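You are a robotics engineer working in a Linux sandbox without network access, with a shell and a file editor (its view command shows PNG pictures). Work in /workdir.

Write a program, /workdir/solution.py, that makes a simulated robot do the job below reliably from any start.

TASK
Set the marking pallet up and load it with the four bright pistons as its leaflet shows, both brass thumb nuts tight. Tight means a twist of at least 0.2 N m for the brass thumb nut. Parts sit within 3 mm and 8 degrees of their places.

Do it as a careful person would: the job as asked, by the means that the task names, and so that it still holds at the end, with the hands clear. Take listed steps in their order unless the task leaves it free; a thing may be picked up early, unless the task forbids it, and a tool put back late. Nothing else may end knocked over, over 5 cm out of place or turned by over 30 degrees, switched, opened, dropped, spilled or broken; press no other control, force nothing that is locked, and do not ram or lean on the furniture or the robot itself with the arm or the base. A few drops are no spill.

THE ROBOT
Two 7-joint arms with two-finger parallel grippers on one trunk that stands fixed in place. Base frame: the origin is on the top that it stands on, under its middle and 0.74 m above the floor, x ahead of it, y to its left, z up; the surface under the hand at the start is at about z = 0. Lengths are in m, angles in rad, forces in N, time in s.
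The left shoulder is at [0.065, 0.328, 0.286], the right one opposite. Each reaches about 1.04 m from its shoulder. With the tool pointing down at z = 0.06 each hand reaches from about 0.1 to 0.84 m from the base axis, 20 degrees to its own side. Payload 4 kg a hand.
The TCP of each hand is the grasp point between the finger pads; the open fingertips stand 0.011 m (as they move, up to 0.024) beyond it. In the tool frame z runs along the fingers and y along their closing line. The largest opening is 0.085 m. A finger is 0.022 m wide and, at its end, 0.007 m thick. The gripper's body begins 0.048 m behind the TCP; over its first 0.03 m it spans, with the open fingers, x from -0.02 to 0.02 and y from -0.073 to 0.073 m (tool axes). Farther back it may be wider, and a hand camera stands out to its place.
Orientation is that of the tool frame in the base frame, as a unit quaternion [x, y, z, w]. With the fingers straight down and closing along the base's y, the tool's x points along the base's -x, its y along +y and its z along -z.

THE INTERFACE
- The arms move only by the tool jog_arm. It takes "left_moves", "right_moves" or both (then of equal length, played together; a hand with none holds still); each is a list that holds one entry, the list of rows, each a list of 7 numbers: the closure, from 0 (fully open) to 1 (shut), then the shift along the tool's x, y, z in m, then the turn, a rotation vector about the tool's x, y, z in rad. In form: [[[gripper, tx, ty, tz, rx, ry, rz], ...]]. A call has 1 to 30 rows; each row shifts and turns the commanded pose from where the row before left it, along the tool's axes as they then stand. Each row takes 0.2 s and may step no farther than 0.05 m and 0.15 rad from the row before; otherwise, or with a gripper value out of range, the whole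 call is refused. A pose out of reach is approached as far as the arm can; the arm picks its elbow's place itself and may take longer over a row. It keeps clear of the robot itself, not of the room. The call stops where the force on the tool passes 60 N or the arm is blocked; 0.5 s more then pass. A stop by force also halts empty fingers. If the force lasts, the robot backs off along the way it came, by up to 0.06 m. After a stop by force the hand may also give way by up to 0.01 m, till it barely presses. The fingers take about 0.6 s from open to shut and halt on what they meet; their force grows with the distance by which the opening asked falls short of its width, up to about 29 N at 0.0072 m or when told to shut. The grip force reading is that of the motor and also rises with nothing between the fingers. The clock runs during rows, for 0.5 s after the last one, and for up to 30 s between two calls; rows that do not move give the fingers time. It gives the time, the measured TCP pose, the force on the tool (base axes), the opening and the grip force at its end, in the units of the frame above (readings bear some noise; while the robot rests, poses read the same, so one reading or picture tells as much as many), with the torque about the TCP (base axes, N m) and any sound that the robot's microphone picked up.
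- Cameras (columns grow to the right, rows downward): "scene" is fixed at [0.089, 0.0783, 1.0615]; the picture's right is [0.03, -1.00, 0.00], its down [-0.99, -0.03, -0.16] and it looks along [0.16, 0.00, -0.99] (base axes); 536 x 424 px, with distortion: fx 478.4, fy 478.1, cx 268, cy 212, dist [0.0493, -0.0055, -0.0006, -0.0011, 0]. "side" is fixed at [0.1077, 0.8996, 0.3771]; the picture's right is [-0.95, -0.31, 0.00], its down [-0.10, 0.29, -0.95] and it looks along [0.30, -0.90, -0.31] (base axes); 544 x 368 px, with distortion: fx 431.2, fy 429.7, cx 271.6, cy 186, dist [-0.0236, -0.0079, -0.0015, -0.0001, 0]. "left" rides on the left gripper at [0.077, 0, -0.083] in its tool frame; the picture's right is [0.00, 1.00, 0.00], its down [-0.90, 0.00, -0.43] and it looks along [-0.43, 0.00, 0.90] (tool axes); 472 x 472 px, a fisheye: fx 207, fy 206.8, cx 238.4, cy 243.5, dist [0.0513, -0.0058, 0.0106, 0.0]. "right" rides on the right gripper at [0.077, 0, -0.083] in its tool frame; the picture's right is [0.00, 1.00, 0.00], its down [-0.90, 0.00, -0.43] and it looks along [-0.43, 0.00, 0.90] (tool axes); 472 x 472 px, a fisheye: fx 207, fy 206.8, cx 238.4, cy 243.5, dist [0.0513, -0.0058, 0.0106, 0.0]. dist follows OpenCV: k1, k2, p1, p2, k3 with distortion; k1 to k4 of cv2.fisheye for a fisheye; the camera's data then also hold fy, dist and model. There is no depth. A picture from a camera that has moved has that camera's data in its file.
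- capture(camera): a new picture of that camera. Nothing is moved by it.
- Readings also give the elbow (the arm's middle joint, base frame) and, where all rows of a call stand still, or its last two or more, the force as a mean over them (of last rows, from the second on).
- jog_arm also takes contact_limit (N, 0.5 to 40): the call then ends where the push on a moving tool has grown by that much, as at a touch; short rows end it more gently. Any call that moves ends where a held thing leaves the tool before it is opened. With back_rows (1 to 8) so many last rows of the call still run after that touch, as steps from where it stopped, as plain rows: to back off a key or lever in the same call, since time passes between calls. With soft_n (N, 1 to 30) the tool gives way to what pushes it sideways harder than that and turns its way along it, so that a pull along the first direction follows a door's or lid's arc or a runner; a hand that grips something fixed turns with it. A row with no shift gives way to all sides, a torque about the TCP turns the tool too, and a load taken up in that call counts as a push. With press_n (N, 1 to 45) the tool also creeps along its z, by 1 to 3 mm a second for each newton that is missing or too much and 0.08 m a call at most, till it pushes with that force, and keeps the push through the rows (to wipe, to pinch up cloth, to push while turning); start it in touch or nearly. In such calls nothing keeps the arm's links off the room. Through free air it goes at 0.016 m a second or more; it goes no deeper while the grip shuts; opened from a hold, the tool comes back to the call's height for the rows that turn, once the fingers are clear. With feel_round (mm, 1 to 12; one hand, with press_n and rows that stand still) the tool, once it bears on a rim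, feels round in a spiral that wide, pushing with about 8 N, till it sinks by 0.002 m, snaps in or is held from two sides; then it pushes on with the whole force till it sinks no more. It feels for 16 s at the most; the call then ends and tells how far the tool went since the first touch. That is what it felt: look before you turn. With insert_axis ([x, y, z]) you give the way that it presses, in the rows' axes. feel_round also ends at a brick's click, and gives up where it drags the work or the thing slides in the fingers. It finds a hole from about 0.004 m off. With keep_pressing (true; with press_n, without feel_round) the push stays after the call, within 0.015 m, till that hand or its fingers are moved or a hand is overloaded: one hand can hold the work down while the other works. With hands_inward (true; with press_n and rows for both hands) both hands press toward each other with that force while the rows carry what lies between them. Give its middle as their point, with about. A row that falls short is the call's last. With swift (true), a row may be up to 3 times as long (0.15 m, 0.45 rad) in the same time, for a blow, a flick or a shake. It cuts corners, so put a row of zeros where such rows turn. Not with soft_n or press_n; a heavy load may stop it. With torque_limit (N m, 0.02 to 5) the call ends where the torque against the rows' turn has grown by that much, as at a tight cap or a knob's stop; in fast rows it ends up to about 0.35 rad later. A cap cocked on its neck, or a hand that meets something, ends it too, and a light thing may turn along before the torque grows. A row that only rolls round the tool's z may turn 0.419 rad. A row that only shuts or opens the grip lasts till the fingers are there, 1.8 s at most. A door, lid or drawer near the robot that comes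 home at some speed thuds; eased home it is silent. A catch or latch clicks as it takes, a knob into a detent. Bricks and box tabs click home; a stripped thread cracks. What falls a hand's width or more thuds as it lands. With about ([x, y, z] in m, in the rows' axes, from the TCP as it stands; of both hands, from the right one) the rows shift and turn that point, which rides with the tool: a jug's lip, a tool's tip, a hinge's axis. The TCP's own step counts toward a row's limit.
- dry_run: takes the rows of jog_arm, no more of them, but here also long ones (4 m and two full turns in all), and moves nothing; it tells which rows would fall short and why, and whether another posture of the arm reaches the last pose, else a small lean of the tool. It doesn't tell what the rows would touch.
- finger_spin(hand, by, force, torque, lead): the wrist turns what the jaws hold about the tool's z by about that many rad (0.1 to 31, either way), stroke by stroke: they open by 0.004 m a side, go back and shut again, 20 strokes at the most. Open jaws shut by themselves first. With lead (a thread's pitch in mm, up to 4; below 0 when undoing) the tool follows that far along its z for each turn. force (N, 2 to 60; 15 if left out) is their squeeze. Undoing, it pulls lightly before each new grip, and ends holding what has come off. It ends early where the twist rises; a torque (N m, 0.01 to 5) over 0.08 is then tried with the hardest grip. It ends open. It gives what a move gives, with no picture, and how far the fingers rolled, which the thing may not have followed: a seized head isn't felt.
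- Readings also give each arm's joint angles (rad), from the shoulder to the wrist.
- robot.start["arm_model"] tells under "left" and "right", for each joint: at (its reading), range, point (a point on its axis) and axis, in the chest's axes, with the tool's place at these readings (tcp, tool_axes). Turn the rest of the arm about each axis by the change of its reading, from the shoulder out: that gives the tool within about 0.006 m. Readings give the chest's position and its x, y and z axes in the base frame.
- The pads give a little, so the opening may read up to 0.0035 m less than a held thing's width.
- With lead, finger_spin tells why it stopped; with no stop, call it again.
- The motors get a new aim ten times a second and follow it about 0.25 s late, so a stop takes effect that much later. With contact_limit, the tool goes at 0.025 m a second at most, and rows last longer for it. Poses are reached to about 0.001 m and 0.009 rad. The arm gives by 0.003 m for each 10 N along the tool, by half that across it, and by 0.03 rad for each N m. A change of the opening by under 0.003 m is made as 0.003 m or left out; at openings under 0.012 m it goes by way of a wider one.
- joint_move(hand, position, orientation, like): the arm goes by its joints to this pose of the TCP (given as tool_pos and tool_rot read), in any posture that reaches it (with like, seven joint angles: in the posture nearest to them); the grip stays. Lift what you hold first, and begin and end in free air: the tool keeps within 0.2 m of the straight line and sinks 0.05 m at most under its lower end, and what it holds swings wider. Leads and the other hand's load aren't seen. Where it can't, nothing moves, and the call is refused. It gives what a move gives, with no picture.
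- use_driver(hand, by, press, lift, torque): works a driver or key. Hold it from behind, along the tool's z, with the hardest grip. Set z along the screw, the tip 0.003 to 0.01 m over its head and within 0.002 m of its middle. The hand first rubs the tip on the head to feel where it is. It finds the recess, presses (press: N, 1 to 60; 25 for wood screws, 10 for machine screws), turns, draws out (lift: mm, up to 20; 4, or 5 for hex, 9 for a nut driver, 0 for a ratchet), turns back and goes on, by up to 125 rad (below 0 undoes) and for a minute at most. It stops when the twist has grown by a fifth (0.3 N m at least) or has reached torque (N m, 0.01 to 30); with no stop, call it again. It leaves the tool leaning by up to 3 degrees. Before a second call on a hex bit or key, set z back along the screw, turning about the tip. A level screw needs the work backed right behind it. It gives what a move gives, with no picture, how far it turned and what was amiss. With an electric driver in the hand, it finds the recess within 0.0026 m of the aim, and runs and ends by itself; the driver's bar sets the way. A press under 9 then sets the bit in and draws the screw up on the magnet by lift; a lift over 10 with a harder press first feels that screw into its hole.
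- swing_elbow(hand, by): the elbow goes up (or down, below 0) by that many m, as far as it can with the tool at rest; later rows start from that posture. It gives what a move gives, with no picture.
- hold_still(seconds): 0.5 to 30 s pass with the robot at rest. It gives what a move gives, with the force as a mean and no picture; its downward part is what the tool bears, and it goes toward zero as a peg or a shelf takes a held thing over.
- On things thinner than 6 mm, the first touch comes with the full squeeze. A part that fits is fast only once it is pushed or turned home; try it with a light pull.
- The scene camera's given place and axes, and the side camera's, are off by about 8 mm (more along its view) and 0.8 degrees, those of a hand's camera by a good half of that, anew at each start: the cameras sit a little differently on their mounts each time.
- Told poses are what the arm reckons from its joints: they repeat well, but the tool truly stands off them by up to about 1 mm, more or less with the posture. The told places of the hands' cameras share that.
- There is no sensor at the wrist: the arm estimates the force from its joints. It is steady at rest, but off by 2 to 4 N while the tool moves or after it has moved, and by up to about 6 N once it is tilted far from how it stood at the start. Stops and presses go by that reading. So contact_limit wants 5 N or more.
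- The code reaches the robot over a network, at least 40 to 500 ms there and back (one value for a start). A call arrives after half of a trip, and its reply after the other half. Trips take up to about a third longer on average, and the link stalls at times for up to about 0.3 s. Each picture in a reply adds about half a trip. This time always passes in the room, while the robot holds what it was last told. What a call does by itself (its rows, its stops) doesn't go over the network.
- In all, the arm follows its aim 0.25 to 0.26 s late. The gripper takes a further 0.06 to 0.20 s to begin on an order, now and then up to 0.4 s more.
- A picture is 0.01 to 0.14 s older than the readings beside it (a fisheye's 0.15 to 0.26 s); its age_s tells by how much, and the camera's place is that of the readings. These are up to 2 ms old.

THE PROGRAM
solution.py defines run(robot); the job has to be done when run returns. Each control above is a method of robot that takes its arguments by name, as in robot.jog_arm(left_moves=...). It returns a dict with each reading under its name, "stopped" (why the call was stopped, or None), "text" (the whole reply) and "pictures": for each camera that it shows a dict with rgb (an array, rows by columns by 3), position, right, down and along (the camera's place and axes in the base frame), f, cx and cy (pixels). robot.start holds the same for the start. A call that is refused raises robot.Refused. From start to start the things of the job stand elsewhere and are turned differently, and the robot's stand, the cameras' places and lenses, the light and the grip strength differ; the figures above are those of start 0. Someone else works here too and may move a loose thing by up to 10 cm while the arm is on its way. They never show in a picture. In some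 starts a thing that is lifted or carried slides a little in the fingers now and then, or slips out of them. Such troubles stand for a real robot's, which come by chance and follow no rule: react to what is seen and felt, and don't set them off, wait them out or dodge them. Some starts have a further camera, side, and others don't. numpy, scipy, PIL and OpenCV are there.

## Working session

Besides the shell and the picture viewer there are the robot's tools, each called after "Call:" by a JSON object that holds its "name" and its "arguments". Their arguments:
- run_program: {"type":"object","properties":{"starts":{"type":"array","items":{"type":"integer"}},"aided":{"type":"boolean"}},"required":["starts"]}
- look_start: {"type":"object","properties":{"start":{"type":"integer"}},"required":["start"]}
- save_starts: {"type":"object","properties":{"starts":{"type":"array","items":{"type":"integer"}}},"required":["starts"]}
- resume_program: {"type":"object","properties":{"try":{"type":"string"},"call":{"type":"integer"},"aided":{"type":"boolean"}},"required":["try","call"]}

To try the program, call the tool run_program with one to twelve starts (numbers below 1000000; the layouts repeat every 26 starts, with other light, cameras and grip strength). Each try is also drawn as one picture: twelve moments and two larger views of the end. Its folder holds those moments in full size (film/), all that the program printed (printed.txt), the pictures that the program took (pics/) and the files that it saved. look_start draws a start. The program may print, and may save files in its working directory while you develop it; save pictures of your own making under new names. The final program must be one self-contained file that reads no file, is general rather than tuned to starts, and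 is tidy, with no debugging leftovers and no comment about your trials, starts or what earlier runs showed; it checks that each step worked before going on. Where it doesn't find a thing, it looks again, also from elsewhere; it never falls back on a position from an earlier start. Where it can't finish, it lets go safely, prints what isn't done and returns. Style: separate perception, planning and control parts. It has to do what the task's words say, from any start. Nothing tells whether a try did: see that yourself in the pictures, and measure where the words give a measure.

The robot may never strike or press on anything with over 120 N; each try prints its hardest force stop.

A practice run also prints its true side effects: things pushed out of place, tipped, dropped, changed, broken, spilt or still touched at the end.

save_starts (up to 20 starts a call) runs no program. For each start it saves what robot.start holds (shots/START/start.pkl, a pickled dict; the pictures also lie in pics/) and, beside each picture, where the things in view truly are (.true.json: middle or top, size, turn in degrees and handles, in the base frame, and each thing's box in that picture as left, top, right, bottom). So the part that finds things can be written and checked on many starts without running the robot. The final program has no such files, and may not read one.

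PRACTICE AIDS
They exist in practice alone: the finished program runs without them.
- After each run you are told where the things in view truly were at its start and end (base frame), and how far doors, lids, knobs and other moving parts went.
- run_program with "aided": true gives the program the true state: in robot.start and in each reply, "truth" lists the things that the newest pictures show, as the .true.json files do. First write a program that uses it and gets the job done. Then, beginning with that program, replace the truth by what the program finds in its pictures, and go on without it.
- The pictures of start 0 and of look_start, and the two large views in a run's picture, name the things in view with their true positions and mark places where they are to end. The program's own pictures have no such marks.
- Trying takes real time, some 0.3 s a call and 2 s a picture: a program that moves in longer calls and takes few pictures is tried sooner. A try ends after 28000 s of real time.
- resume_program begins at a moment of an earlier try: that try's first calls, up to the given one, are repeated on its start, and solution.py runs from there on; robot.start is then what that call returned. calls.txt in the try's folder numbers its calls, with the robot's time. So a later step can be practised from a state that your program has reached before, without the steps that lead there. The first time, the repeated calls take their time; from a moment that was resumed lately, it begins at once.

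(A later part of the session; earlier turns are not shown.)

```bash
cd /workdir; cat src/40_camera.py src/45_fit.py src/47_calibrate.py src/50_layout.py
```

```text
# ======================================================================================
# Perception: cameras and colours
# ======================================================================================


BRIGHT = ("red", "blue", "yellow", "green")
LAYERS = BRIGHT + ("grey", "silver", "shade", "slate", "dark", "wood", "paper")
EDGE_NOISE, KEPT = 0.5, 10


def ramp(value, low, high):
    return np.clip((value - low) / (high - low), 0, 1)


@functools.lru_cache(maxsize=None)
def image_circle(shape, centre):
    rows, columns = np.indices(shape)
    return (np.hypot(columns - centre[0], rows - centre[1]) <= min(shape) / 2 + 3).astype(np.float32)


class View:
    """One picture with its camera's place and lens; what is worked out from it is kept only for a while."""

    def __init__(self, picture, blockers):
        self.blockers, self.trust = blockers, 0.2
        self.bytes = np.array(picture["rgb"], np.uint8)
        left, _, right = np.linalg.svd(
            np.array([picture["right"], picture["down"], picture["along"]], float).T)
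        self.told = pose(picture["position"], left @ right)
        self.frame = self.told
        self.focal = np.array([picture["f"], picture.get("fy", picture["f"])], float)
        self.centre = np.array([picture["cx"], picture["cy"]], float)
        self.dist = np.zeros(5)
        self.dist[:len(picture.get("dist", []))] = picture.get("dist", [])
        self.fisheye = picture.get("model") == "fisheye"
        shape = self.bytes.shape[:2]
        self.valid = image_circle(shape, tuple(self.centre)) if self.fisheye else np.ones(shape, np.float32)

    @property
    def eye(self):
        return self.frame[:3, 3]

    def lens(self, local):
        """Pixels of points that are given in the camera's axes."""
        x, y, z = np.moveaxis(local, -1, 0)
        k = self.dist
        if self.fisheye:
            radius = np.hypot(x, y) + 1e-12
            angle = np.arctan2(radius, z)
            t = angle * angle
            scale = angle * (1 + t * (k[0] + t * (k[1] + t * (k[2] + t * k[3])))) / radius
            a, b = x * scale, y * scale
        else:
            z = np.maximum(z, 1e-3)
            x, y = np.clip(x / z, -1.5, 1.5), np.clip(y / z, -1.5, 1.5)
            t = x * x + y * y
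            scale = 1 + t * (k[0] + t * (k[1] + t * k[4]))
            a = x * scale + 2 * k[2] * x * y + k[3] * (t + 2 * x * x)
            b = y * scale + k[2] * (t + 2 * y * y) + 2 * k[3] * x * y
        return np.stack([a, b], axis=-1) * self.focal + self.centre

    def project(self, points):
        return self.lens((np.asarray(points, float) - self.eye) @ self.frame[:3, :3])

    def rays(self, pixels):
        seen = (np.asarray(pixels, float) - self.centre) / self.focal
        guess = seen.copy()
        for _ in range(12):
            if self.fisheye:
                angle = norm(guess)[..., None]
                local = np.concatenate([unit(guess) * np.sin(angle), np.cos(angle)], axis=-1)
            else:
                local = unit(np.concatenate([guess, np.ones_like(guess[..., :1])], axis=-1))
            guess = guess + 0.7 * (seen - (self.lens(local) - self.centre) / self.focal)
        return local @ self.frame[:3, :3].T

    def on_level(self, pixels, height):
        """Where the rays of these pixels meet a level plane."""
        rays = self.rays(pixels)
        return self.eye + rays * ((height - self.eye[2]) / np.minimum(rays[..., 2:], -1e-3))

    def pixel_size(self, point):
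        return norm(np.asarray(point) - self.eye) / self.focal[0]

    @staticmethod
    def sample(image, pixels, method=cv2.INTER_LINEAR):
        pixels = np.asarray(pixels, np.float32)
        flat = pixels.reshape(-1, 2)
        width = min(len(flat), 4096)
        if not width:
            return np.zeros(pixels.shape[:-1] + image.shape[2:], image.dtype)
        padded = np.resize(flat, (-(-len(flat) // width), width, 2))
        values = cv2.remap(image, padded, None, method, borderMode=cv2.BORDER_CONSTANT)
        values = values.reshape((-1,) + image.shape[2:])[:len(flat)]
        return values.reshape(pixels.shape[:-1] + image.shape[2:])

    def sees(self, points):
        return self.sample(self.valid, self.project(points)) > 0.99

    def covered_by(self, solid):
        """Which pixels show a solid, with a small rim."""
        rows, columns = np.mgrid[1.5:self.valid.shape[0]:4, 1.5:self.valid.shape[1]:4]
        hit = solid.entry(self.eye, self.eye + self.rays(np.stack([columns, rows], axis=-1))) < 2
        hit = cv2.resize(hit.astype(np.float32), self.valid.shape[::-1])
        return (cv2.dilate(hit, np.ones((5, 5))) > 0.1).astype(np.float32)

    @functools.lru_cache(maxsize=KEPT)
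    def unblocked(self):
        """Which pixels show the room and not the robot."""
        return self.valid * (1 - self.covered_by(self.blockers.grown(3 * MM)))

    def layer(self, name):
        return self.layers()[name]

    @functools.lru_cache(maxsize=KEPT)
    def layers(self):
        """How much each pixel looks like each colour; shade and slate only count as differences."""
        rgb = self.bytes.astype(np.float32)
        red, green, blue = np.moveaxis(np.log(cv2.GaussianBlur(rgb, (0, 0), 0.6) + 4), -1, 0)
        warm, gold, light = red - green, green - blue, np.maximum(np.maximum(red, green), blue)
        grey = ramp(np.abs(warm + gold), 0.34, 0.16) * ramp(np.abs(warm), 0.22, 0.1)
        wood = ramp(warm, 0.06, 0.11) * ramp(warm, 0.4, 0.3) * ramp(gold, 0.08, 0.14) * ramp(gold, 0.5, 0.4)
        lit = (wood > 0.9) & (self.valid > 0)
        light -= np.percentile(light[lit], 75) if lit.any() else light.mean()
        return {
            "rgb": rgb,
            "red": ramp(warm, 0.35, 0.75) * ramp(gold - warm, 0.1, -0.1),
            "blue": ramp(-warm - gold, 0.3, 0.7) * ramp(gold, -0.05, -0.2),
            "yellow": ramp(gold, 0.45, 0.85) * ramp(gold - warm, 0.1, 0.3) * ramp(warm, -0.2, -0.05),
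            "green": ramp(np.minimum(-warm, gold), 0.12, 0.32),
            "grey": grey * ramp(light, -0.75, -0.45),
            "silver": grey * ramp(light, -0.52, -0.28),
            "shade": -1.2 * light,
            "slate": 0.6 * grey - light,
            "dark": grey * ramp(light, -0.2, -0.5),
            "wood": wood * ramp(light, -0.75, -0.5),
            "paper": ramp(warm, 0.13, 0.08) * ramp(np.abs(gold), 0.3, 0.22) * ramp(light, -0.1, 0.15),
        }
CREASE, ANY_EDGE = -2, -1


@dataclass
class Edges:
    """Edges of a model as found in one picture."""

    points: np.ndarray
    slopes: np.ndarray
    offsets: np.ndarray
    found: np.ndarray
    weights: np.ndarray

    def jacobian(self, anchor):
        """Pixels that each edge moves per shift along and turn about the anchor's axes."""
        lever = np.cross(self.points - anchor[:3, 3], self.slopes)
        return np.hstack([self.slopes @ anchor[:3, :3], lever @ anchor[:3, :3]])

    def hits(self):
        return self.found * np.exp(-0.5 * (self.offsets / 0.9) ** 2)

    def support(self):
        return np.sum(self.hits() * self.weights) / (self.weights.sum() + 1)


def visible_edges(view, model, frame, blockers):
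    """The model's edge points in sight, their normals, and which colour layer falls across each."""
    eye = apply(inverse(frame), view.eye)
    points, tangents = (np.concatenate(p) for p in zip(model.creases, model.solid.flanks(eye, model.spacing)))
    normals = unit(np.cross(tangents, points - eye))
    probe = 1.5 * normals * (norm(points - eye) / view.focal[0])[:, None]
    layers = np.full(len(points), CREASE)
    for colour, solid in model.paints[::-1]:
        if colour:
            on_it = np.abs(solid.distance(points)) < 0.05 * MM
            behind, ahead = (np.isfinite(solid.entry(eye, points + s * probe)) for s in (-1, 1))
            outline = on_it & (behind != ahead)
            normals[outline & ahead] *= -1
            layers[outline] = LAYERS.index(colour)
    for mark in model.marks:
        facing = unit(eye - mark.points) @ mark.normal > 0.3
        outward = np.cross(mark.tangents, mark.normal)[facing] * mark.sign
        across = unit(np.cross(mark.tangents, mark.points - eye))[facing]
        across *= np.sign(np.sum(across * outward, axis=1))[:, None]
        points, normals = np.vstack([points, mark.points[facing]]), np.vstack([normals, across])
        layers = np.append(layers, np.full(len(across), LAYERS.index(mark.layer) if mark.layer else ANY_EDGE))
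    free = model.solid.grown(-0.02 * MM).entry(eye, points) > 1
    points, normals, layers = apply(frame, points[free]), normals[free] @ frame[:3, :3].T, layers[free]
    size = view.pixel_size(points)[:, None]
    free = view.sees(points)
    for side in (-1.5, 1.5):
        free &= blockers.entry(view.eye, points + side * size * normals) > 1
    return points[free], normals[free], layers[free]


def find_edges(view, model, frame, blockers, reach):
    """Searches across each of the model's edges, as far as reach pixels, for the real one.

    An edge with the wrong colour behind it counts less but still counts, for gloss and shade hide colours.
    """
    points, normals, layers = visible_edges(view, model, frame, blockers)
    if not len(points):
        return Edges(points, normals, *np.zeros((3, 0)))
    pixels = view.project(points)
    along = unit(view.project(points + 1e-5 * np.cross(normals, unit(points - view.eye))) - pixels)
    across = along[:, ::-1] * [1, -1]
    scale = np.sum((view.project(points + 1e-5 * normals) - pixels) * across, axis=1) / 1e-5
    across *= np.sign(scale)[:, None]
    steps = np.arange(-math.ceil(reach * 3) - 4, math.ceil(reach * 3) + 5) / 3
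    track = pixels[:, None] + steps[:, None] * across[:, None]
    colour = sum(view.sample(view.layer("rgb"), track + s * along[:, None], cv2.INTER_CUBIC) for s in (-0.7, 0.7))
    contrast = norm(colour[:, 5:-1] - colour[:, 1:-5]) / 2
    gate = np.full(contrast.shape, 1.0)
    for index in set(layers[layers >= 0]):
        level = view.sample(view.layer(LAYERS[index]), track[layers == index])
        gate[layers == index] = np.clip((level[:, :-6] - level[:, 6:]) / 0.25, 0.3, 1)
    steps = steps[3:-3]
    left, peak, right = contrast[:, :-2], contrast[:, 1:-1], contrast[:, 2:]
    strength = np.where((peak >= left) & (peak > right), peak * gate[:, 1:-1], 0)
    best = np.argmax(np.sqrt(strength) * np.exp(-0.5 * (steps[1:-1] / reach) ** 2), axis=1)
    left, peak, right, strength, gate = (v[np.arange(len(best)), best]
                                         for v in (left, peak, right, strength, gate[:, 1:-1]))
    offsets = steps[best + 1] + np.clip((left - right) / (left - 2 * peak + right - 1e-6), -1, 1) / 6
    dimness = np.clip(200 / (colour.mean(axis=(1, 2)) + 1), 1, 1.8)
    found = ramp(strength * dimness, 5, 17) * (0.65 + 0.35 * gate)
    return Edges(points, normals * np.abs(scale)[:, None], offsets, found, np.where(layers == CREASE, 0.35, 1))


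def robust_step(jacobian, offsets, weights, spread, pull, scale):
    """The step that best explains the offsets, against a prior that pulls it back to -pull."""
    step = np.zeros(len(spread))
    for width in (2 * scale, scale, scale, scale):
        share = weights / (1 + ((offsets - jacobian @ step) / width) ** 2) ** 2 / EDGE_NOISE ** 2
        information = (jacobian.T * share) @ jacobian + np.diag(spread ** -2.0)
        step = np.linalg.solve(information, jacobian.T @ (share * offsets) - pull / spread ** 2)
    return step


def twist(step):
    return pose(step[:3], rotation(step[3:]))


@dataclass
class Fit:
    """A pose found from edges; for each picture, the share that agree and how many were in sight."""

    frame: np.ndarray
    supports: list
    counts: list

    @property
    def support(self):
        return np.dot(self.supports, self.counts) / (sum(self.counts) + 1e-9)


def fit_edges(model, frame, sights, spread, reaches=(3, 2, 1.5, 1.5), axes=None):
    """Moves a model till its edges lie on those of some pictures, given with what blocks them.

    spread is the prior's standard deviation (mm and degrees) along and about the given axes; each
    round searches as many pixels as its reach, and with no round the pose is only judged.
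    """
    spread = np.concatenate([np.array(spread[:3]) * MM, np.radians(spread[3:])]) + 1e-7
    anchor = pose(apply(frame, model.middle), np.eye(3) if axes is None else axes)
    total = np.zeros(6)
    edges = [] if reaches else [find_edges(view, model, frame, blockers, 1.5) for view, blockers in sights]
    for reach in reaches:
        edges = [find_edges(view, model, frame, blockers, reach) for view, blockers in sights]
        weights = np.concatenate([e.found * e.weights for e in edges])
        step = robust_step(np.vstack([e.jacobian(anchor) for e in edges]),
                           np.concatenate([e.offsets for e in edges]), weights, spread, total, reach / 2)
        frame = anchor @ twist(step) @ inverse(anchor) @ frame
        for e in edges:
            e.offsets -= e.jacobian(anchor) @ step
        anchor[:3, 3] = apply(frame, model.middle)
        total += step
    return Fit(frame, [e.support() for e in edges], [e.weights.sum() for e in edges])
def calibrate(sights, pallet):
    """Finds how a hand's camera truly sits on its mount, and the pallet's pose with it."""
    spread = np.array([0.03, 0.03, 0.02 * MM, 0.001, 0.001, 0.1] + [0.005] * 3 + [0.015] * 3)
    mount, total = np.eye(4), np.zeros(12)
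    for reach in (14, 10, 7, 4, 3, 2, 1.5, 1.5):
        edges = [find_edges(view, PALLET, pallet, blockers, reach) for view, blockers in sights]
        rows = [np.hstack([e.jacobian(pallet), -e.jacobian(view.frame)])
                for e, (view, _) in zip(edges, sights)]
        step = robust_step(np.vstack(rows), np.concatenate([e.offsets for e in edges]),
                           np.concatenate([e.found * e.weights for e in edges]), spread, total, reach / 2)
        pallet, mount, total = pallet @ twist(step[:6]), mount @ twist(step[6:]), total + step
        for view, _ in sights:
            view.frame = view.told @ mount
    return mount, Fit(pallet, [e.support() for e in edges], [e.weights.sum() for e in edges])
# ======================================================================================
# Perception: the bench, the pallet, the kit board and the leaflets
# ======================================================================================

CELL = 0.005
GRID_X, GRID_Y = np.arange(-0.25, 0.95, CELL), np.arange(-0.9, 1.3, CELL)


def plan_of(views, layer, height):
    """A colour layer as seen from above at one height, and how well each cell was seen."""
    cells = np.stack(np.broadcast_arrays(GRID_X[:, None], GRID_Y, height), axis=-1)
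    total, weight = np.zeros((2,) + cells.shape[:2], np.float32)
    for view in views:
        pixels = view.project(cells)
        drop = unit(view.eye - cells)[..., 2]
        share = view.sample(view.unblocked(), pixels) * ramp(drop, 0.1, 0.6) * view.trust
        share *= (2 * MM / np.maximum(view.pixel_size(cells), MM)) ** 2
        total += share * view.sample(view.layer(layer), pixels)
        weight += share
    return total / (weight + 1e-6), weight > 0.03


def stamp(probes, yaws):
    """How well a pattern of (plan, points, weight) probes matches at each cell, and at which yaw."""
    best = np.full((len(GRID_X), len(GRID_Y)), -np.inf, np.float32)
    best_yaw, rim = np.zeros_like(best), 64
    padded = [np.pad(plan * np.float32(weight / len(points)), rim) for plan, points, weight in probes]
    for yaw in yaws:
        score = np.zeros_like(best)
        for plan, (_, points, _) in zip(padded, probes):
            for i, j in np.round(points @ turn(Z, yaw)[:2, :2].T / CELL).astype(int) + rim:
                score += plan[i:i + score.shape[0], j:j + score.shape[1]]
        best_yaw[score > best] = yaw
        best = np.maximum(best, score)
    return best, best_yaw


def peak_of(score, yaws, height):
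    i, j = np.unravel_index(np.argmax(score), score.shape)
    return score[i, j], flat_pose(GRID_X[i], GRID_Y[j], height, float(yaws[i, j]))


def signed_plan(views, layer, height):
    """1 where the colour is, -1 where it is not, and 0 where nothing was seen."""
    plan, seen = plan_of(views, layer, height)
    return (2 * plan - 1) * seen


def rectangle(half_x, half_y, spacing):
    corners = np.array([(half_x, half_y), (-half_x, half_y), (-half_x, -half_y), (half_x, -half_y)])
    return np.vstack([line(a, b, spacing)[0] for a, b in zip(corners, np.roll(corners, 1, axis=0))])


def levelled(frame):
    """A pose of the pallet, laid flat on the bench."""
    return flat_pose(*frame[:2, 3], PALLET_TOP, yaw_of(frame))


def find_pallet(view):
    """Looks for the pallet's coloured rings and its outline in one picture."""
    probes = [(signed_plan([view], "grey", PALLET_TOP), rectangle(0.095, 0.09, 0.06), 0.25),
              (signed_plan([view], "grey", PALLET_TOP), rectangle(0.118, 0.112, 0.06), -0.15)]
    for colour, seats in SEATS.items():
        rings = [circle(0.0155, np.array([x, y, 0]) * MM, Z, 1)[0][::2, :2] for x, y in seats]
        probes.append((plan_of([view], colour, PALLET_TOP)[0], np.vstack(rings), 0.5))
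    _, frame = peak_of(*stamp(probes, np.radians(np.arange(0, 180, 4))), PALLET_TOP)
    return fit_board(PALLET, frame, [(view, view.blockers)], (10, 10, 8, 1, 1, 5))


def fit_board(model, frame, sights, spread):
    """Fits the pallet or the kit board both ways round; only the key's socket tells them apart."""
    twins = [frame, frame @ flat_pose(0, 0, 0, np.pi)]
    fits = [fit_edges(model, twin, sights, spread, (6, 4, 3, 2, 1.5)) for twin in twins]
    return max(fits, key=lambda fit: fit.support + 0.3 * fit_edges(
        Model(model.paints[1:2]), fit.frame, sights, (1, 1, 0, 0, 0, 0), (2,)).support)


def find_kit(views, pallet):
    plan = signed_plan(views, "paper", KIT_TOP)
    cells = np.stack(np.broadcast_arrays(GRID_X[:, None], GRID_Y, 0.01), axis=-1)
    plan[PALLET.solid[:1].moved(pallet).distance(cells) < 0.005] = -1
    probes = [(plan, rectangle(0.088, 0.135, 0.04), 0.4), (plan, rectangle(0.04, 0.08, 0.06), 0.2),
              (plan, rectangle(0.108, 0.155, 0.04), -0.4)]
    score, frame = peak_of(*stamp(probes, np.radians(np.arange(0, 180, 3))), KIT_TOP)
    sights = [(view, view.blockers) for view in views if view.trust == 1]
    if score < 0.45:
        return None
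    return fit_board(KIT, frame, sights, (8, 8, 0, 0, 0, 3)).frame if sights else frame


def find_leaflets(views):
    """The leaflets stand at the bench's far side, leaning back, and face the robot."""
    probes = []
    for up in (0.012, 0.08, 0.15, 0.22, 0.29):
        x, _, z = apply(LEAFLET_SLOPE, up * Z)
        plan = signed_plan(views, "paper", z)
        probes += [(plan, np.array([(x, -0.2), (x, 0.2)]), 0.05), (plan, np.array([(x, -0.222), (x, 0.222)]), -0.05)]
    across = np.linspace(-0.2, 0.2, 9)
    for up, weight in ((0.008, 0.2), (-0.012, -0.2), (0.304, 0.05), (0.325, -0.05)):
        x, _, z = apply(LEAFLET_SLOPE, up * Z)
        probes.append((signed_plan(views, "paper", z), np.stack(np.broadcast_arrays(x, across), -1), weight))
    score, yaws = stamp(probes, np.radians(np.arange(-24, 25, 2)))
    score[GRID_X < 0.35] = 0
    sights, leaflets = [(view, view.blockers) for view in views if view.trust == 1], []
    while len(leaflets) < 2:
        match, frame = peak_of(score, yaws, 0.0)
        if match < 0.42:
            break
        if sights:
            frame = fit_edges(LEAFLET, frame, sights, (8, 8, 0, 0, 0, 2), (5, 3, 2)).frame
        leaflets.append(frame)
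        score[:, np.abs(GRID_Y - frame[1, 3]) < 0.42] = 0
    return leaflets


def find_bench_end(views, beyond):
    """The y of the bench's left end: the longest line past a given y where the wood gives out."""
    wood, seen = plan_of(views, "wood", 0.0)
    step = (wood[:, :-4] - wood[:, 4:]) * (seen[:, :-4] & seen[:, 4:])
    score = ndimage.uniform_filter1d(step.sum(axis=0), 3) * (GRID_Y[2:-2] > beyond)
    return GRID_Y[2:-2][np.argmax(score)] if score.max() * CELL > 0.1 else None
```

```bash
cd /workdir; cat src/55_detect.py src/56_ground.py
```

```text
# ======================================================================================
# Perception: the loose parts
# ======================================================================================

SEATED, STEADY, LEANING = (0.6, 0.6, 0.4, 0.3, 0.3, 3), (6, 6, 0.6, 0.7, 0.7, 10), (6, 6, 6, 9, 9, 9)
DOUBTFUL, LIKELY, FAIR, SURE, CERTAIN = 0.35, 0.5, 0.56, 0.65, 0.8
STAMP, SLACK, FALLEN = 30, 7, 0.7


@dataclass(eq=False)
class Part:
    """A part as last seen.

    since is the first picture that can show it lying like this, grain the size of a pixel on it,
    edges how many of them were in sight, and bore how plainly a piston's pin bore was seen.
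    """

    kind: Kind
    frame: np.ndarray
    spread: tuple
    score: float = 0.0
    since: int = 0
    grain: float = 1.0
    goal: np.ndarray = None
    edges: float = 0.0
    bore: float = 0.0

    @property
    def model(self):
        return self.kind.look(tilt_of(self.frame))

    @property
    def middle(self):
        return apply(self.frame, self.model.middle)

    @property
    def fallen(self):
        return tilt_of(self.frame) > FALLEN

    @property
    def trusted(self):
        """A fallen part has so many ways to match that it counts only when seen from near."""
        return (self.goal is not None or self.score > SURE and self.grain < 1.2 * MM
                or self.score > CERTAIN and not self.fallen)

    @property
    def solid(self):
        return self.kind.model.solid.moved(self.frame)


def resting_turns(kind, tilts):
    """The ways in which a kind can lie at the given tilts, as far as its outline tells them apart."""
    yaws = np.radians(np.arange(0, 360, 15))
    rolls = [0.0] if kind.is_round else np.radians(np.arange(0, 360 / kind.symmetry, 45))
    turns = []
    for tilt in tilts:
        if tilt % 180:
            turns += [turn(Z, yaws) @ turn(X, math.radians(tilt)) @ turn(Z, roll) for roll in rolls]
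        else:
            own = yaws[:1] if kind.is_round else yaws[:len(yaws) // kind.symmetry]
            turns.append(turn(Z, own) @ turn(X, math.radians(tilt)))
    return np.concatenate(turns)


def resting_poses(model, turns, view, ray, level):
    """Poses in which a model, turned in the given ways, rests on a level with its coloured middle on a ray."""
    heights = level - (turns[:, 2] @ model.hull.T).min(axis=1)
    in_hole = (turns[:, 2, 2] > 0.999) & (heights > level + MM) & (level > 0)
    turns = np.concatenate([turns, turns[in_hole]])
    heights = np.concatenate([heights, np.full(in_hole.sum(), level)])
    middles = turns @ model.middle
    points = view.eye + ray * ((heights + middles[:, 2] - view.eye[2]) / ray[2])[:, None]
    return pose(points - middles, turns)


def match_outlines(view, model, frames, blockers, lookalikes):
    """Slides the outline of each pose over the model's colour; gives scores and shifted poses."""
    middles = apply(frames, [model.middle])[:, 0]
    along, reach = unit(middles[0] - view.eye), np.median(norm(middles - view.eye))
    across = swing(-Z, along)[:, :2].T
    cell = model.blob_radius / (STAMP / 2 - 3.5)
    steps = (np.arange(STAMP + 2 * SLACK) - (STAMP - 1) / 2 - SLACK) * cell
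    cells = view.eye + reach * along + steps[:, None, None] * across[1] + steps[:, None] * across[0]
    known = view.sees(cells) & (blockers.entry(view.eye, cells) > 1)
    known &= np.isinf(lookalikes.entry(view.eye, cells))
    member = view.sample(view.layer(model.colour), view.project(cells)) * known
    rays = apply(frames, model.blob.hull().reshape(-1, 3)) - view.eye
    corners = (rays @ across.T) * (reach / cell / (rays @ along))[..., None] + (STAMP - 1) / 2
    stamps = np.zeros((len(frames), 2, STAMP, STAMP), np.uint8)
    for (inside, band), pieces in zip(stamps, np.round(corners * 16).astype(np.int32).reshape(len(frames), -1, 32, 2)):
        for points in pieces:
            middle = points.mean(axis=0)
            points = points - 7 * unit(points - middle)
            cv2.fillConvexPoly(inside, cv2.convexHull(points.astype(np.int32)), 1, cv2.LINE_8, 4)
        band[:] = cv2.dilate(inside, np.ones((5, 5), np.uint8)) - inside
    stamps = stamps.reshape(-1, STAMP * STAMP).astype(np.float32)
    windows = np.lib.stride_tricks.sliding_window_view(np.float32([member, known]), (STAMP, STAMP), (1, 2))
    coloured, seen = np.moveaxis((stamps @ windows.reshape(-1, STAMP * STAMP).T).reshape(len(stamps), 2, -1), 1, 0)
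    share = coloured / np.maximum(seen, 0.75 * stamps.sum(axis=1)[:, None] + 1)
    scores = share[0::2] - share[1::2]
    rows, columns = np.divmod(scores.argmax(axis=1), 2 * SLACK + 1)
    rays = along * reach + cell * np.stack([columns - SLACK, rows - SLACK], axis=-1) @ across
    found = view.eye + rays * ((middles[:, 2] - view.eye[2]) / rays[:, 2])[:, None]
    return scores.max(axis=1), shifted(frames, found - middles)


def best_outlines(kind, scores, frames, count):
    """The best matching poses that differ from each other."""
    chosen = []
    for i in np.argsort(-scores)[:60]:
        if len(chosen) == count or scores[i] < max(0.35, scores.max() - 0.2):
            break
        turns = [kind.mismatch(frames[i], other, kind.is_round)[1] for _, other in chosen]
        heights = [abs(frames[i, 2, 3] - other[2, 3]) for _, other in chosen]
        if all(angle > 0.35 or height > 8 * MM for angle, height in zip(turns, heights)):
            chosen.append((scores[i], frames[i]))
    return chosen


def shown(points, layer, sights):
    """The values of a colour layer at those of some points that are in sight."""
    return np.concatenate([view.sample(view.layer(layer), view.project(
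        points[view.sees(points) & (blockers.entry(view.eye, points) > 1)])) for view, blockers in sights])


def side_darkness(kind, frame, sights):
    """How dark the side of a standing piston is; where it is hardly in sight, that is left in doubt."""
    ring, values = circle(kind.width / 2, 0 * Z, Z, 3 * MM)[0], [np.full(6, 0.57)]
    for sight in sights:
        facing = ring[np.sum(unit(sight[0].eye - frame[:3, 3] - ring) * unit(ring), axis=1) > 0.25]
        middles = apply(frame, np.outer([0.2, 0.35, 0.5, 0.65], kind.model.middle))
        values.append(shown((middles[:, None] + facing).reshape(-1, 3), "dark", [sight]))
    return np.concatenate(values).mean()


def piston_score(kind, frame, sights, score):
    """The score of a piston's edges, weighed by what its faces show.

    Its crown is evenly light, the inside of its skirt is not, and only pistons of another job have dark sides.
    """
    model, view = kind.look(tilt_of(frame)), sights[0][0]
    if model is kind.looks[0]:
        depth, too_far = groove_depth(kind, frame, *sights[0]), ramp(view.pixel_size(frame[:3, 3]) / MM, 1.15, 1.4)
        return score * max(0.9 * too_far, ramp(depth, 0.01, 0.03)) + 0.35 * ramp(depth, 0.01, 0.06)
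    ring = apply(frame, circle(0.38 * kind.width, model.middle, Z, 3 * MM)[0])
    grey, shade = (shown(ring, layer, sights[:1]) for layer in ("grey", "shade"))
    uneven = np.ptp(np.percentile(shade, [10, 90])) if len(shade) > 8 else 0.8
    if model is kind.model:
        return score * ramp(np.append(grey, 1).mean(), 0.55, 0.9) * ramp(uneven, 1.7, 0.85)
    return score * ramp(uneven, 0.45, 0.95) * ramp(side_darkness(kind, frame, sights), 0.7, 0.45)


def groove_depth(kind, frame, view, blockers):
    """How much darker than their neighbourhood a lying piston's ring grooves are; that tells its ends apart."""
    height = kind.model.middle[2]
    ring = circle(kind.width / 2, 0 * Z, Z, 2 * MM)[0]
    ring = ring[unit(view.eye - apply(frame, ring)) @ frame[:3, :3] * unit(ring) @ np.ones(3) > 0.4]
    heights = np.linspace(-1.5, 1.5, 7)[:, None, None] * MM + (GROOVES[:, None] + [-0.052, 0, 0.052]) * height
    points = apply(frame, ring + heights[..., None, None] * Z)
    clear = (view.sees(points) & (blockers.entry(view.eye, points) > 1)).all(axis=2)
    below, on, above = np.moveaxis(view.sample(view.layer("shade"), view.project(points)), 2, 0)
    depth = np.clip(on - np.maximum(below, above), -0.2, 0.2)
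    return np.max(np.sum(depth * clear, axis=(1, 2)) / (np.sum(clear, axis=(1, 2)) + 5))


def bore_angle(kind, frame, sights):
    """The turn about a piston's axis that lays its pin bore on the darkest spot of its side."""
    mark = kind.model.marks[-1]
    centre = mark.points.mean(axis=0)
    rim = (mark.points - centre)[np.abs(mark.points - centre)[:, 2] < 4 * MM]
    inside, beside = centre + np.vstack([0.6 * rim, 0.25 * rim]), centre + rim * [1.45, 1, 1]
    angles = np.radians(np.arange(0, 360, 2.0))
    turned_frames = frame @ pose(matrix=turn(Z, angles))
    evidence = np.zeros(len(angles))
    for view, blockers in sights:
        points = [apply(turned_frames, p) for p in (inside, beside)]
        dark, light = (view.sample(view.layer("shade"), view.project(p)).mean(axis=1) for p in points)
        middles = points[0].mean(axis=1)
        facing = np.sum(unit(view.eye - middles) * turned_frames[:, :3, 1], axis=1)
        clear = (view.sees(points[1]) & (blockers.entry(view.eye, points[1]) > 1)).all(axis=1)
        size = np.clip(facing * 5 * MM / view.pixel_size(middles) - 0.5, 0, 3)
        evidence += clear * size * (np.minimum(dark - light, 1.2) - 0.25)
    evidence = ndimage.gaussian_filter1d(evidence.reshape(2, -1).sum(axis=0), 1.5, mode="wrap")
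    return wrap(angles[np.argmax(evidence)], np.pi), evidence.max()


def label_contrast(frame, view):
    """How much lighter the key's visible face is at its top, where the lettering is, than at its foot."""
    side = math.copysign(3, (view.eye - frame[:3, 3]) @ frame[:3, 1])
    halves = [np.stack(np.meshgrid(np.arange(-8, 9), side, np.arange(low, low + 13)), axis=-1) for low in (4, 23)]
    foot, top = (view.sample(view.layer("shade"), view.project(apply(frame, h * MM))).mean() for h in halves)
    return foot - top
class Ground:
    """Where the bench has been seen bare, and where something unknown stands on it."""

    PITCH, LEVELS = 0.01, np.array([0.004, 0.025, 0.05, 0.08])

    def __init__(self):
        x, y = np.arange(-0.04, 0.75, self.PITCH), np.arange(-0.6, 1.15, self.PITCH)
        self.cells = np.stack(np.meshgrid(x, y, self.LEVELS, indexing="ij"), axis=-1)
        self.spots = self.cells[:, :, 0] * [1, 1, 0]
        self.bare = np.zeros(self.cells.shape[:3], bool)
        self.filled = np.zeros(self.cells.shape[:3], int)
        self.searched = np.zeros(self.cells.shape[:2], bool)

    def note(self, view, known):
        """Wood frees all that lies before it; anything else that isn't known may fill it."""
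        explained = view.covered_by(known.grown(4 * MM))
        wood = cv2.blur(view.layer("wood"), (3, 3))
        pixels = view.project(self.cells)
        usable = (view.sample(view.unblocked(), pixels) > 0.99) & (view.pixel_size(self.cells) < 2.6 * MM)
        usable &= unit(view.eye - self.cells)[..., 2] > 0.35
        self.bare |= usable & (view.sample(wood, pixels) > 0.5)
        self.filled += usable & (view.sample(np.maximum(wood, explained), pixels) < 0.2)
        inner = cv2.erode(view.unblocked(), np.ones((41, 41)), borderValue=0)
        near = usable[..., 1] & (view.pixel_size(self.spots) < 1.9 * MM) & (view.sample(inner, pixels[..., 1, :]) > 0.99)
        near[near] = known.entry(view.eye, self.cells[..., 1, :][near]) > 0.9
        self.searched |= near

    def clutter(self, bench_end, known):
        """Upright blocks round the things that were seen but are none of the known ones."""
        solid = (self.filled > 0) & ~self.bare
        foot = solid[..., 0] & (self.spots[..., 1] < bench_end - 0.03) & (self.spots[..., 0] > 0.02)
        foot[foot] = known.distance(self.cells[..., 0, :][foot]) > 0.02
        foot = ndimage.binary_opening(foot, np.ones((2, 2)))
        heights = np.append(0, self.LEVELS + 0.02)[np.cumprod(solid, axis=-1).sum(axis=-1)] * foot
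        blocks = []
        for i, j in np.unique(np.argwhere(foot) // 4, axis=0) * 4:
            tile = np.s_[i:i + 4, j:j + 4]
            points = self.spots[tile][foot[tile]]
            low, high = points.min(axis=0) - self.PITCH / 2, points.max(axis=0) + self.PITCH / 2
            high[2] = np.percentile(heights[tile][foot[tile]], 75)
            blocks.append(piece((low + high) / 2, (high - low) / 2))
        return joined(blocks)

    def bare_spots(self):
        return self.spots[ndimage.binary_erosion(self.bare[..., 0], iterations=3)]

    def next_search(self, wanted, near):
        """The middle of the best patch that is wanted and not yet searched; it then counts as searched."""
        unseen = ndimage.gaussian_filter((wanted & ~self.searched).astype(float), 0.06 / self.PITCH)
        if unseen.max() < 0.05:
            return None
        worth = unseen * np.exp(-norm(self.spots - near) / 0.15) * (unseen >= 0.05)
        spot = self.spots[np.unravel_index(np.argmax(worth), worth.shape)]
        self.searched |= norm(self.spots - spot) < 0.08
        return spot
```

```bash
cd /workdir; cat src/58_scene.py
```

```text
class Scene:
    """What is known of the bench, kept up to date from the hands' pictures."""

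    def __init__(self):
        self.views, self.parts, self.leaflets = [], [], []
        self.pallet = self.kit = self.bench_end = self.changed = None
        self.clutter, self.ground = Solid(), Ground()
        self.leads, self.upset, self.epoch = [], {PIN}, 0

    def read_layout(self, views):
        """Finds the things that stay where they are; what a picture doesn't show is kept."""
        if self.pallet is None:
            fits = [find_pallet(view) for view in views]
            fit = max(fits, key=lambda f: f.support * min(1, f.counts[0] / 400))
            if fit.support < 0.6 or fit.counts[0] < 300:
                return
            self.pallet = levelled(fit.frame)
        kit = find_kit(views, self.pallet)
        self.kit = self.kit if kit is None else kit
        self.leaflets = find_leaflets(views) or self.leaflets
        beyond = (self.pallet if self.kit is None else self.kit)[1, 3] + 0.08
        self.bench_end = find_bench_end(views, beyond) or self.bench_end or beyond

    def middle(self):
        """The middle of the work place."""
        return np.mean([frame[:3, 3] for _, frame in self.boards()], axis=0)

    def expect_change(self, point, kind):
        """Notes that things near a point may no longer lie as they were seen, and that a kind may have fallen."""
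        self.changed, self.epoch, self.leads = np.array(point) * [1, 1, 0], len(self.views), []
        self.upset.add(kind)

    def boards(self):
        return [(model, frame) for model, frame in ((PALLET, self.pallet), (KIT, self.kit)) if frame is not None]

    def furniture(self):
        things = self.boards() + [(LEAFLET, frame) for frame in self.leaflets]
        return joined(model.solid.moved(frame) for model, frame in things)

    def room(self):
        """The bench top, the wall behind the leaflets, and the space past the bench's end behind the arm."""
        wall = min([frame[0, 3] for frame in self.leaflets], default=0.55) / MM + 190
        return (block((-1500, 1500), (-2000, 2000), (-200, 0)) + block((wall, 1500), (-2000, 2000), (0, 2000))
                + block((-900, 50), (self.bench_end / MM, 2000), (0, 2000)) + self.stands())

    def stands(self):
        return joined(LEAFLET_STAND.moved(frame) for frame in self.leaflets)

    def obstacles(self, but=None):
        return self.room() + self.furniture() + self.clutter + self.solids(but)

    def solids(self, but=None):
        return joined(part.solid for part in self.parts if part is not but)

    def sight(self, view, but=None):
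        """A picture with all that may hide something in it."""
        return view, view.blockers + self.furniture().grown(-0.7 * MM) + self.solids(but).grown(-0.3 * MM)

    def levels_under(self, view, ray, but=None):
        """The heights of the tops on which a thing along this ray may stand; the mask plate has holes."""
        plates = [(model.blob.moved(frame), 0.03) for model, frame in self.boards()]
        plates += [(part.solid[1:], np.inf) for part in self.parts if part.kind is MASK and part is not but]
        levels = [0.0]
        for plate, margin in plates:
            centre, axes, half = plate.centre[0], plate.axes[0], plate.half[0]
            point = view.eye + ray * (centre[2] + half[2] + 0.02 - view.eye[2]) / ray[2]
            inside = np.min((half - np.abs((point - centre) @ axes))[:2])
            if inside > -0.015:
                levels = [centre[2] + half[2]] + levels * int(inside < margin)
        return levels

    def loose(self, kind):
        return [part for part in self.parts if part.kind is kind and part.goal is None]

    def missing(self, kind):
        return sum(part.kind is kind and part.trusted for part in self.parts) < len(kind.goals)

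    def hints(self, kinds, near):
        """Points worth a close look for some kinds, the best first, each with the doubtful part there, if any."""
        colours = {kind.model.colour for kind in kinds}
        hints = [(part.score, part.kind.model.colour, part.middle, part)
                 for part in self.parts if part.kind in kinds and not part.trusted]
        hints += [(LIKELY, colour, point, None) for colour, point in self.leads if colour in colours]
        hints = [(score - 0.3 * norm(point - near), *rest, point, part) for score, *rest, point, part in hints]
        return [(point, part) for worth, colour, point, part in sorted(hints, key=lambda hint: -hint[0])
                if worth > LIKELY or colour in BRIGHT]

    def open_goals(self, kind):
        return [goal for goal in kind.goals if all(part.goal is not goal for part in self.parts)]

    def next_kind(self):
        """The kind of the leaflet's first step that is still to do."""
        return next((kind for kind in STEPS if self.open_goals(kind)), None)

    def claim_goal(self, part, least=LIKELY):
        """Counts a part as seated if it is seen in one of its open places; a pin has to pass through a tab too."""
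        for goal in self.open_goals(part.kind):
            distance, angle = part.kind.mismatch(part.frame, self.pallet @ goal)
            if (part.score > least and distance < 0.0025 and angle < 0.12
                    and (part.kind is not PIN or norm(self.tab_offset(goal)) < 0.005)):
                part.goal = goal

    def notice_seated(self, part, least=LIKELY):
        """Counts a part that shows in its place as seated; a nut counts only once it is felt to be tight."""
        if part.kind is not NUT:
            self.claim_goal(part, least)

    def stud_under(self, part):
        """The place of the stud on which a nut sits that is still to be tightened, if it does."""
        for goal in self.open_goals(NUT) if part.kind is NUT and not part.fallen else ():
            offset = (part.frame - self.pallet @ goal)[:3, 3]
            if norm(offset[:2]) < 0.008 and offset[2] > -0.004:
                return goal
        return None

    def strays(self):
        """Loose parts that lie on the pallet."""
        plate = PALLET.solid[:1].moved(self.pallet)
        return [part for part in self.parts if part.goal is None and part.score > LIKELY
                and plate.distance(part.middle * [1, 1, 0] + 0.01 * Z) < 0.002]

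    def witnesses(self, part, view):
        """The sharpest earlier pictures that show a place from other sides than this one does."""
        point, chosen = part.middle, [view]
        earlier = [v for v in self.views[part.since:] if v is not view and v.pixel_size(point) < 2.2 * MM]
        for other in sorted(earlier[-40:], key=lambda v: v.pixel_size(point)):
            if (all(unit(point - other.eye) @ unit(point - v.eye) < 0.97 for v in chosen)
                    and other.sees(point) and other.blockers.entry(other.eye, point) > 1):
                chosen.append(other)
        return chosen[1:3]

    def refine(self, part, view, known=None):
        """A part fitted to a picture, and to earlier ones as far as they agree."""
        kind, model = part.kind, part.model
        reaches = (9, 6) * (model in kind.looks[:1]) + (4, 3, 2, 1.5)
        sights = [self.sight(v, known) for v in [view] + self.witnesses(part, view)]
        frame = part.frame
        fit = fit_edges(model, frame, sights[:1], part.spread, reaches)
        if fit.supports[0] > 0.35 and len(sights) > 1:
            joint = fit_edges(model, fit.frame if part.spread is STEADY else frame, sights, part.spread, reaches)
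            if joint.supports[0] > fit.supports[0] - 0.08:
                fit = joint
        strain = 0.0
        if part.spread is STEADY:
            middle = apply(fit.frame, model.middle)
            strain = 0.3 * ramp(abs(middle[2] - part.middle[2]), 0.003, 0.007)
            fit.frame = turned(fit.frame, swing(fit.frame[:3, :3] @ frame[2, :3], Z), middle)
            fit.frame[2, 3] = frame[2, 3]
        elif fit.supports[0] > 0.35:
            fit = self.rested(model, fit, sights[:len(fit.supports)], known)
        agreeing = sum(max(0, support - 0.4) for support in fit.supports[1:])
        score = fit.supports[0] + 0.15 * agreeing + 0.03 * (part.spread is STEADY) - strain
        if kind in PISTONS:
            score = piston_score(kind, fit.frame, sights, score)
        if kind is SLEEVE:
            outline, _ = match_outlines(view, model, fit.frame[None], sights[0][1], self.lookalikes("dark", known))
            score *= ramp(outline[0], 0.15, 0.6)
        if tilt_of(fit.frame) > FALLEN:
            score -= 0.2 * ramp(abs(self.clearance(model, fit.frame, known)), 0.003, 0.01)
        return Part(kind, fit.frame, part.spread, score, part.since, view.pixel_size(part.middle), None, fit.counts[0])

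    def orient(self, part, view, known=None):
        """Settles what a part's outline leaves open: where a piston's bore points, which end of the key is its top."""
        model, point = part.kind.model, part.middle
        if part.kind is KEY and part.fallen and label_contrast(part.frame, view) < 0:
            part.frame = turned(part.frame, turn(part.frame[:3, 1], np.pi), point)
        if part.kind in PISTONS and not part.fallen:
            views = [v for v in self.views[part.since:] if v.sees(point) and v.blockers.entry(v.eye, point) > 1]
            views.sort(key=lambda v: -norm(np.cross(unit(v.eye - point), part.frame[:3, 2])) / v.pixel_size(point))
            sights = [self.sight(v, known) for v in views[:8]]
            sights = [s for s in sights if fit_edges(model, part.frame, [s], STEADY, ()).support > 0.4]
            angle, part.bore = bore_angle(part.kind, part.frame, sights)
            part.frame = part.frame @ flat_pose(0, 0, 0, angle * (part.bore > 0))

    def clearance(self, model, frame, known):
        """How far a thing in this pose would float over all that could bear it, or else sink into it."""
        firm = joined(p.solid for p in self.parts if (p.goal is not None or p.kind is MASK) and p is not known)
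        return (self.room() + self.furniture() + firm).distance(apply(frame, model.hull)).min()

    def rested(self, model, fit, sights, known):
        """A fit slid along the line of sight till it touches what lies under it, if the pictures agree."""
        view = sights[0][0]
        ray = unit(apply(fit.frame, model.middle) - view.eye)
        lowest = apply(fit.frame, model.hull)[:, 2].min()
        drop = min((level - lowest for level in self.levels_under(view, ray, known)), key=abs)
        again = fit_edges(model, shifted(fit.frame, ray * drop / ray[2]), sights, (3, 3, 0.2, 1.5, 1.5, 5), (2, 1.5))
        return again if again.support > fit.support - 0.04 else fit

    def seats_near(self, kind, view, ray):
        """The open places of a kind that lie along a ray."""
        frames = [self.pallet @ goal for goal in self.open_goals(kind)]
        return [frame for frame in frames
                if norm(np.cross(apply(frame, kind.model.middle) - view.eye, ray)) < kind.model.blob_radius]

    def guesses(self, kind, tilts, view, ray, known):
        """Poses of a kind, at some tilts, whose outlines match what is seen along a ray."""
        fallen, (_, blockers) = tilts[0] > 0, self.sight(view, known)
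        model, turns = kind.look(math.radians(tilts[0])), resting_turns(kind, tilts)
        levels = self.levels_under(view, ray, known)
        frames = np.concatenate([resting_poses(model, turns, view, ray, level) for level in levels])
        matches = match_outlines(view, model, frames, blockers, self.lookalikes(model.colour, known))
        seats = self.seats_near(kind, view, ray) if kind is self.next_kind() and not fallen else []
        return best_outlines(kind, *matches, 10 if fallen else 4) + [(SURE, frame) for frame in seats]

    def identify(self, view, ray, colour, known=None, tracked=None):
        """The part of this colour that best explains what is seen along a ray, if any does.

        Of two poses that fit alike, the one that accounts for more edges is the better. A kind that
        nothing has upset is taken to be fallen only if it fits much better so.
        """
        kinds = [kind for kind in STEPS if kind.model.colour == colour and self.open_goals(kind)]
        found, since = [tracked] * bool(tracked), known.since if known else self.epoch
        for tilts, kind in sorted(((t, kind) for kind in kinds for t in kind.attitudes), key=lambda pair: pair[0]):
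            fallen = tilts[0] > 0
            if fallen and kind not in self.upset and any(part.score > CERTAIN for part in found):
                continue
            for i, (outline, frame) in enumerate(self.guesses(kind, tilts, view, ray, known)):
                rests = np.abs(frame[2, :3]).max() > 0.999 or kind.is_round
                for spread in [STEADY] * int(rests) + [LEANING] * int(not rests or fallen and i < 2):
                    part = self.refine(Part(kind, frame, spread, since=since), view, known)
                    part.score = 0.75 * part.score + 0.25 * outline - fallen * (0.03 if kind in self.upset else 0.1)
                    found.append(part)
        found = [part for part in found if part.score > LIKELY]
        return max(found, default=None, key=lambda part: part.score * (
            1 + part.edges / max(other.edges for other in found if other.kind is part.kind)))

    def lookalikes(self, colour, but=None):
        """Known things that show the same colour."""
        solid = joined(part.solid for part in self.parts if part is not but and part.kind.model.colour == colour)
        if colour in SEATS:
            solid += joined(rod(41, (0, 1), x, y) for x, y in SEATS[colour]).moved(self.pallet)
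        return solid

    def unexplained(self, view, colour, but=None):
        """Rays through the middles of the patches of a colour that nothing known accounts for."""
        mask = (view.layer(colour) * view.unblocked() > 0.5).astype(np.uint8)
        rays = view.rays(np.stack([columns, rows], axis=-1))
        spots = view.eye + rays * (-view.eye[2] / np.minimum(rays[:, 2:], -0.3))
        beyond = 0.0 if colour == "dark" else 0.06
        keep = (rays[:, 2] < -0.3) & (spots[:, 1] < self.bench_end + beyond)
        keep &= (spots[:, 0] > -0.04 - 2 * beyond) & (spots[:, 0] < 0.8)
        hiding = self.lookalikes(colour, but) + self.stands()
        hiding += self.furniture() if colour == "silver" else Solid()
        if colour == "dark":
            hiding += joined(solid.moved(frame) for model, frame in self.boards() for _, solid in model.paints[1:])
            hiding += joined(part.solid for part in self.loose(MASK))
        keep[keep] = np.isinf(hiding.grown(2 * MM).entry(view.eye, spots[keep]))
        mask[rows[~keep], columns[~keep]] = 0
        _, _, stats, centres = cv2.connectedComponentsWithStats(mask)
        radii = [kind.model.blob_radius for kind in STEPS if kind.model.colour == colour]
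        found = []
        for area, ray in zip(stats[1:, cv2.CC_STAT_AREA], view.rays(centres[1:])):
            grain = view.pixel_size(view.eye + ray * (0.02 - view.eye[2]) / ray[2])
            if grain < 2.4 * MM and 0.4 * min(radii) < grain * math.sqrt(area) < 2.6 * max(radii):
                found.append(ray)
        return found

    def in_sight(self, view, part):
        _, blockers = self.sight(view, part)
        points = apply(part.frame, part.model.blob.grown(-MM).hull().reshape(-1, 3))
        points = points[points[:, 2] >= np.median(points[:, 2]) - MM]
        clear = view.sample(view.unblocked(), view.project(points)) > 0.99
        return np.mean(clear & (blockers.entry(view.eye, points) > 1)) > 0.75

    def update(self, view, focus=None, enough=np.inf):
        """Checks the loose parts in a new picture and looks for missing ones.

        The part in focus is identified afresh, unless it fits well enough where it was.
        """
        self.views.append(view)
        for part in [p for p in self.parts if p.goal is None]:
            if part is focus:
                self.recheck(part, view, enough, False)
            elif view.pixel_size(part.middle) < max(MM, 0.8 * part.grain) and self.in_sight(view, part):
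                self.recheck(part, view, CERTAIN if part.spread is STEADY else np.inf, part.score > SURE)
        self.find_missing(view)
        fixed = self.furniture() + self.stands()
        self.ground.note(view, fixed + joined(part.solid for part in self.parts if part.trusted))
        self.clutter = self.ground.clutter(self.bench_end, fixed + self.solids())

    def find_missing(self, view):
        """Adds the missing parts that a picture shows; a bright patch that matches none is kept as a lead."""
        self.leads = [(colour, point) for colour, point in self.leads if self.solids().distance(point) > 0.015]
        for colour in dict.fromkeys(kind.model.colour for kind in STEPS if self.missing(kind)):
            for ray in self.unexplained(view, colour):
                part = self.identify(view, ray, colour)
                if part and (self.solids() + self.stands()).distance(part.middle) > 2 * MM:
                    self.orient(part, view)
                    self.parts.append(part)
                    self.notice_seated(part)
                elif not part and colour in BRIGHT:
                    self.leads.append((colour, view.eye + ray * (0.02 - view.eye[2]) / ray[2]))
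        self.parts = [part for part in self.parts if part.trusted or self.missing(part.kind)]

    def recheck(self, part, view, enough, spared):
        """Fits a part anew; one that isn't confirmed is forgotten, or only doubted if it is to be spared."""
        seen = self.refine(part, view, part)
        if seen.score < enough:
            colour, ray = part.kind.model.colour, unit(part.middle - view.eye)
            if seen.score < SURE:
                patches = [other for other in self.unexplained(view, colour, part)
                           if norm(np.cross(other, part.middle - view.eye)) < 0.025]
                ray = max(patches, key=ray.dot, default=ray)
            seen = self.identify(view, ray, colour, part, seen) or seen
        if seen.score > LIKELY:
            self.orient(seen, view, part)
            vars(part).update(vars(seen))
            self.notice_seated(part)
        elif spared:
            part.score = SURE
        else:
            self.parts.remove(part)

    def check_seated(self, views):
        """Forgets the seated parts that these pictures should show in their places and don't."""
        for part in [p for p in self.parts if p.goal is not None]:
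            sights = [self.sight(view, part) for view in views if self.in_sight(view, part)]
            if sights:
                fits = [fit_edges(part.kind.model, shifted(part.frame, lift * MM * Z), sights, SEATED, (4, 3, 2, 1.5))
                        for lift in (0, 5, 10)]
                best = max(fits, key=lambda fit: fit.support + 0.08 * (fit is fits[0]))
                distance, _ = part.kind.mismatch(best.frame, self.pallet @ part.goal)
                if max(best.supports) < DOUBTFUL or distance > 0.003 and best.support > FAIR:
                    self.parts.remove(part)

    def fit_loaded_pallet(self, view, frame, reaches):
        seated = joined(part.solid for part in self.parts if part.goal is not None)
        loose = joined(part.solid for part in self.parts if part.goal is None)
        blockers = view.blockers + (loose + seated.moved(frame @ inverse(self.pallet))).grown(0.5 * MM)
        return fit_edges(PALLET, frame, [(view, blockers)], (4, 4, 0.4, 0.1, 0.1, 2), reaches)

    def follow_pallet(self, view):
        """Fits the pallet in a new picture, and tells whether it was found.

        Small differences are mostly the arm's own errors and count only in part.
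        """
        fit = self.fit_loaded_pallet(view, self.pallet, (3, 2, 1.5, 1.5))
        if fit.counts[0] < 60:
            return True
        if fit.support < SURE:
            anew = levelled(find_pallet(view).frame)
            anew = anew @ flat_pose(0, 0, 0, np.pi * (anew[:, 0] @ self.pallet[:, 0] < 0))
            fits = [self.fit_loaded_pallet(view, frame, (6, 4, 3, 2, 1.5)) for frame in (self.pallet, anew)]
            fit = max([fit] + [f for f in fits if f.counts[0] > 60], key=lambda f: f.support)
        if fit.support < SURE:
            return False
        distance, _ = gap(fit.frame, self.pallet)
        moved = distance > MM and fit.support > max(0.75, self.fit_loaded_pallet(view, self.pallet, ()).support + 0.15)
        self.set_pallet(between(self.pallet, fit.frame, 1.0 if moved else 0.4 * min(1, MM / distance)))
        return True

    def set_pallet(self, frame):
        frame = levelled(frame)
        for part in self.parts:
            if part.goal is not None:
                part.frame = frame @ inverse(self.pallet) @ part.frame
        self.pallet = frame

    @staticmethod
    def find_held(view, kind, grip, tool, hold):
        """Where a held part sits in the tool's axes; it may have slid down or swung between the pads."""
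        sights, fits, pivot = [(view, view.blockers)], [], apply(hold, grip.centre)
        axes, lean = swing(tool[:3, 2], -Z) @ tool[:3, :3], np.pi - tilt_of(tool)
        for swung in (0, -7, 7, -16, 16, -28, 28):
            guess = tool @ turned(hold, turn(Y, math.radians(swung)), pivot)
            spread = (0.35 + lean, 0.5, 1.5, 0.3, 3 if swung else 0.7, 1.5)
            for slid in (0, 3, 6, 10):
                fit = fit_edges(kind.model, shifted(guess, -slid * MM * Z), sights, spread, (4, 3, 2, 1.5), axes)
                if not fits or fit.support > 0.7 or not swung and fit.support > FAIR:
                    fits.append((fit.support - 0.05 * bool(slid) - 0.08 * bool(swung), fit))
            best = max(fits, key=lambda option: option[0])[1]
            if best.support > (CERTAIN if swung else LIKELY):
                break
        return Fit(inverse(tool) @ best.frame, best.supports, best.counts)

    def find_seated(self, view, kind, frame, known=None):
        """A part at the pose in which it was put down; a piston hardly stands out against the pallet."""
        fit = fit_edges(kind.model, frame, [self.sight(view, known)], SEATED, (3, 2, 1.5))
        score, spread = fit.support + 0.12 * (kind in PISTONS), STEADY if tilt_of(frame) < 0.1 else LEANING
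        return Part(kind, fit.frame, spread, score, len(self.views), view.pixel_size(frame[:3, 3]))

    def spigot_at(self, goal):
        """The seated spigot whose tab belongs over one of the pins' places."""
        spigots = [part for part in self.parts if part.kind in SPIGOTS and part.goal is not None]
        return next((part for part in spigots if norm((part.goal - goal)[:2, 3]) < 0.05), None)

    def tab_offset(self, goal):
        """How far the hole in a spigot's tab is from the pallet's hole under a pin's place."""
        spigot = self.spigot_at(goal)
        if spigot is None:
            return np.ones(3)
        return (apply(spigot.frame, np.array(TAB_HOLE) * MM) - apply(self.pallet, goal[:3, 3])) * [1, 1, 0]

    def follow_tab(self, view, goal):
        """Fits the turn of the spigot at a pin's place, which is free till it is pinned."""
        part = self.spigot_at(goal)
        seat, sights = self.pallet @ part.goal, [self.sight(view, part)]
        guesses = [part.kind.twin(seat, part.frame, True), *(seat @ pose(matrix=turn(Z, np.radians(range(-35, 36, 7)))))]
        fits = [fit_edges(part.kind.model, guess, sights, (0.3, 0.3, 0.2, 0.1, 0.1, 4), (4, 3, 2, 1.5))
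                for guess in guesses]
        best = max(fits, key=lambda fit: fit.support + 0.04 * (fit is fits[0]))
        if best.support > LIKELY:
            part.frame = best.frame
```

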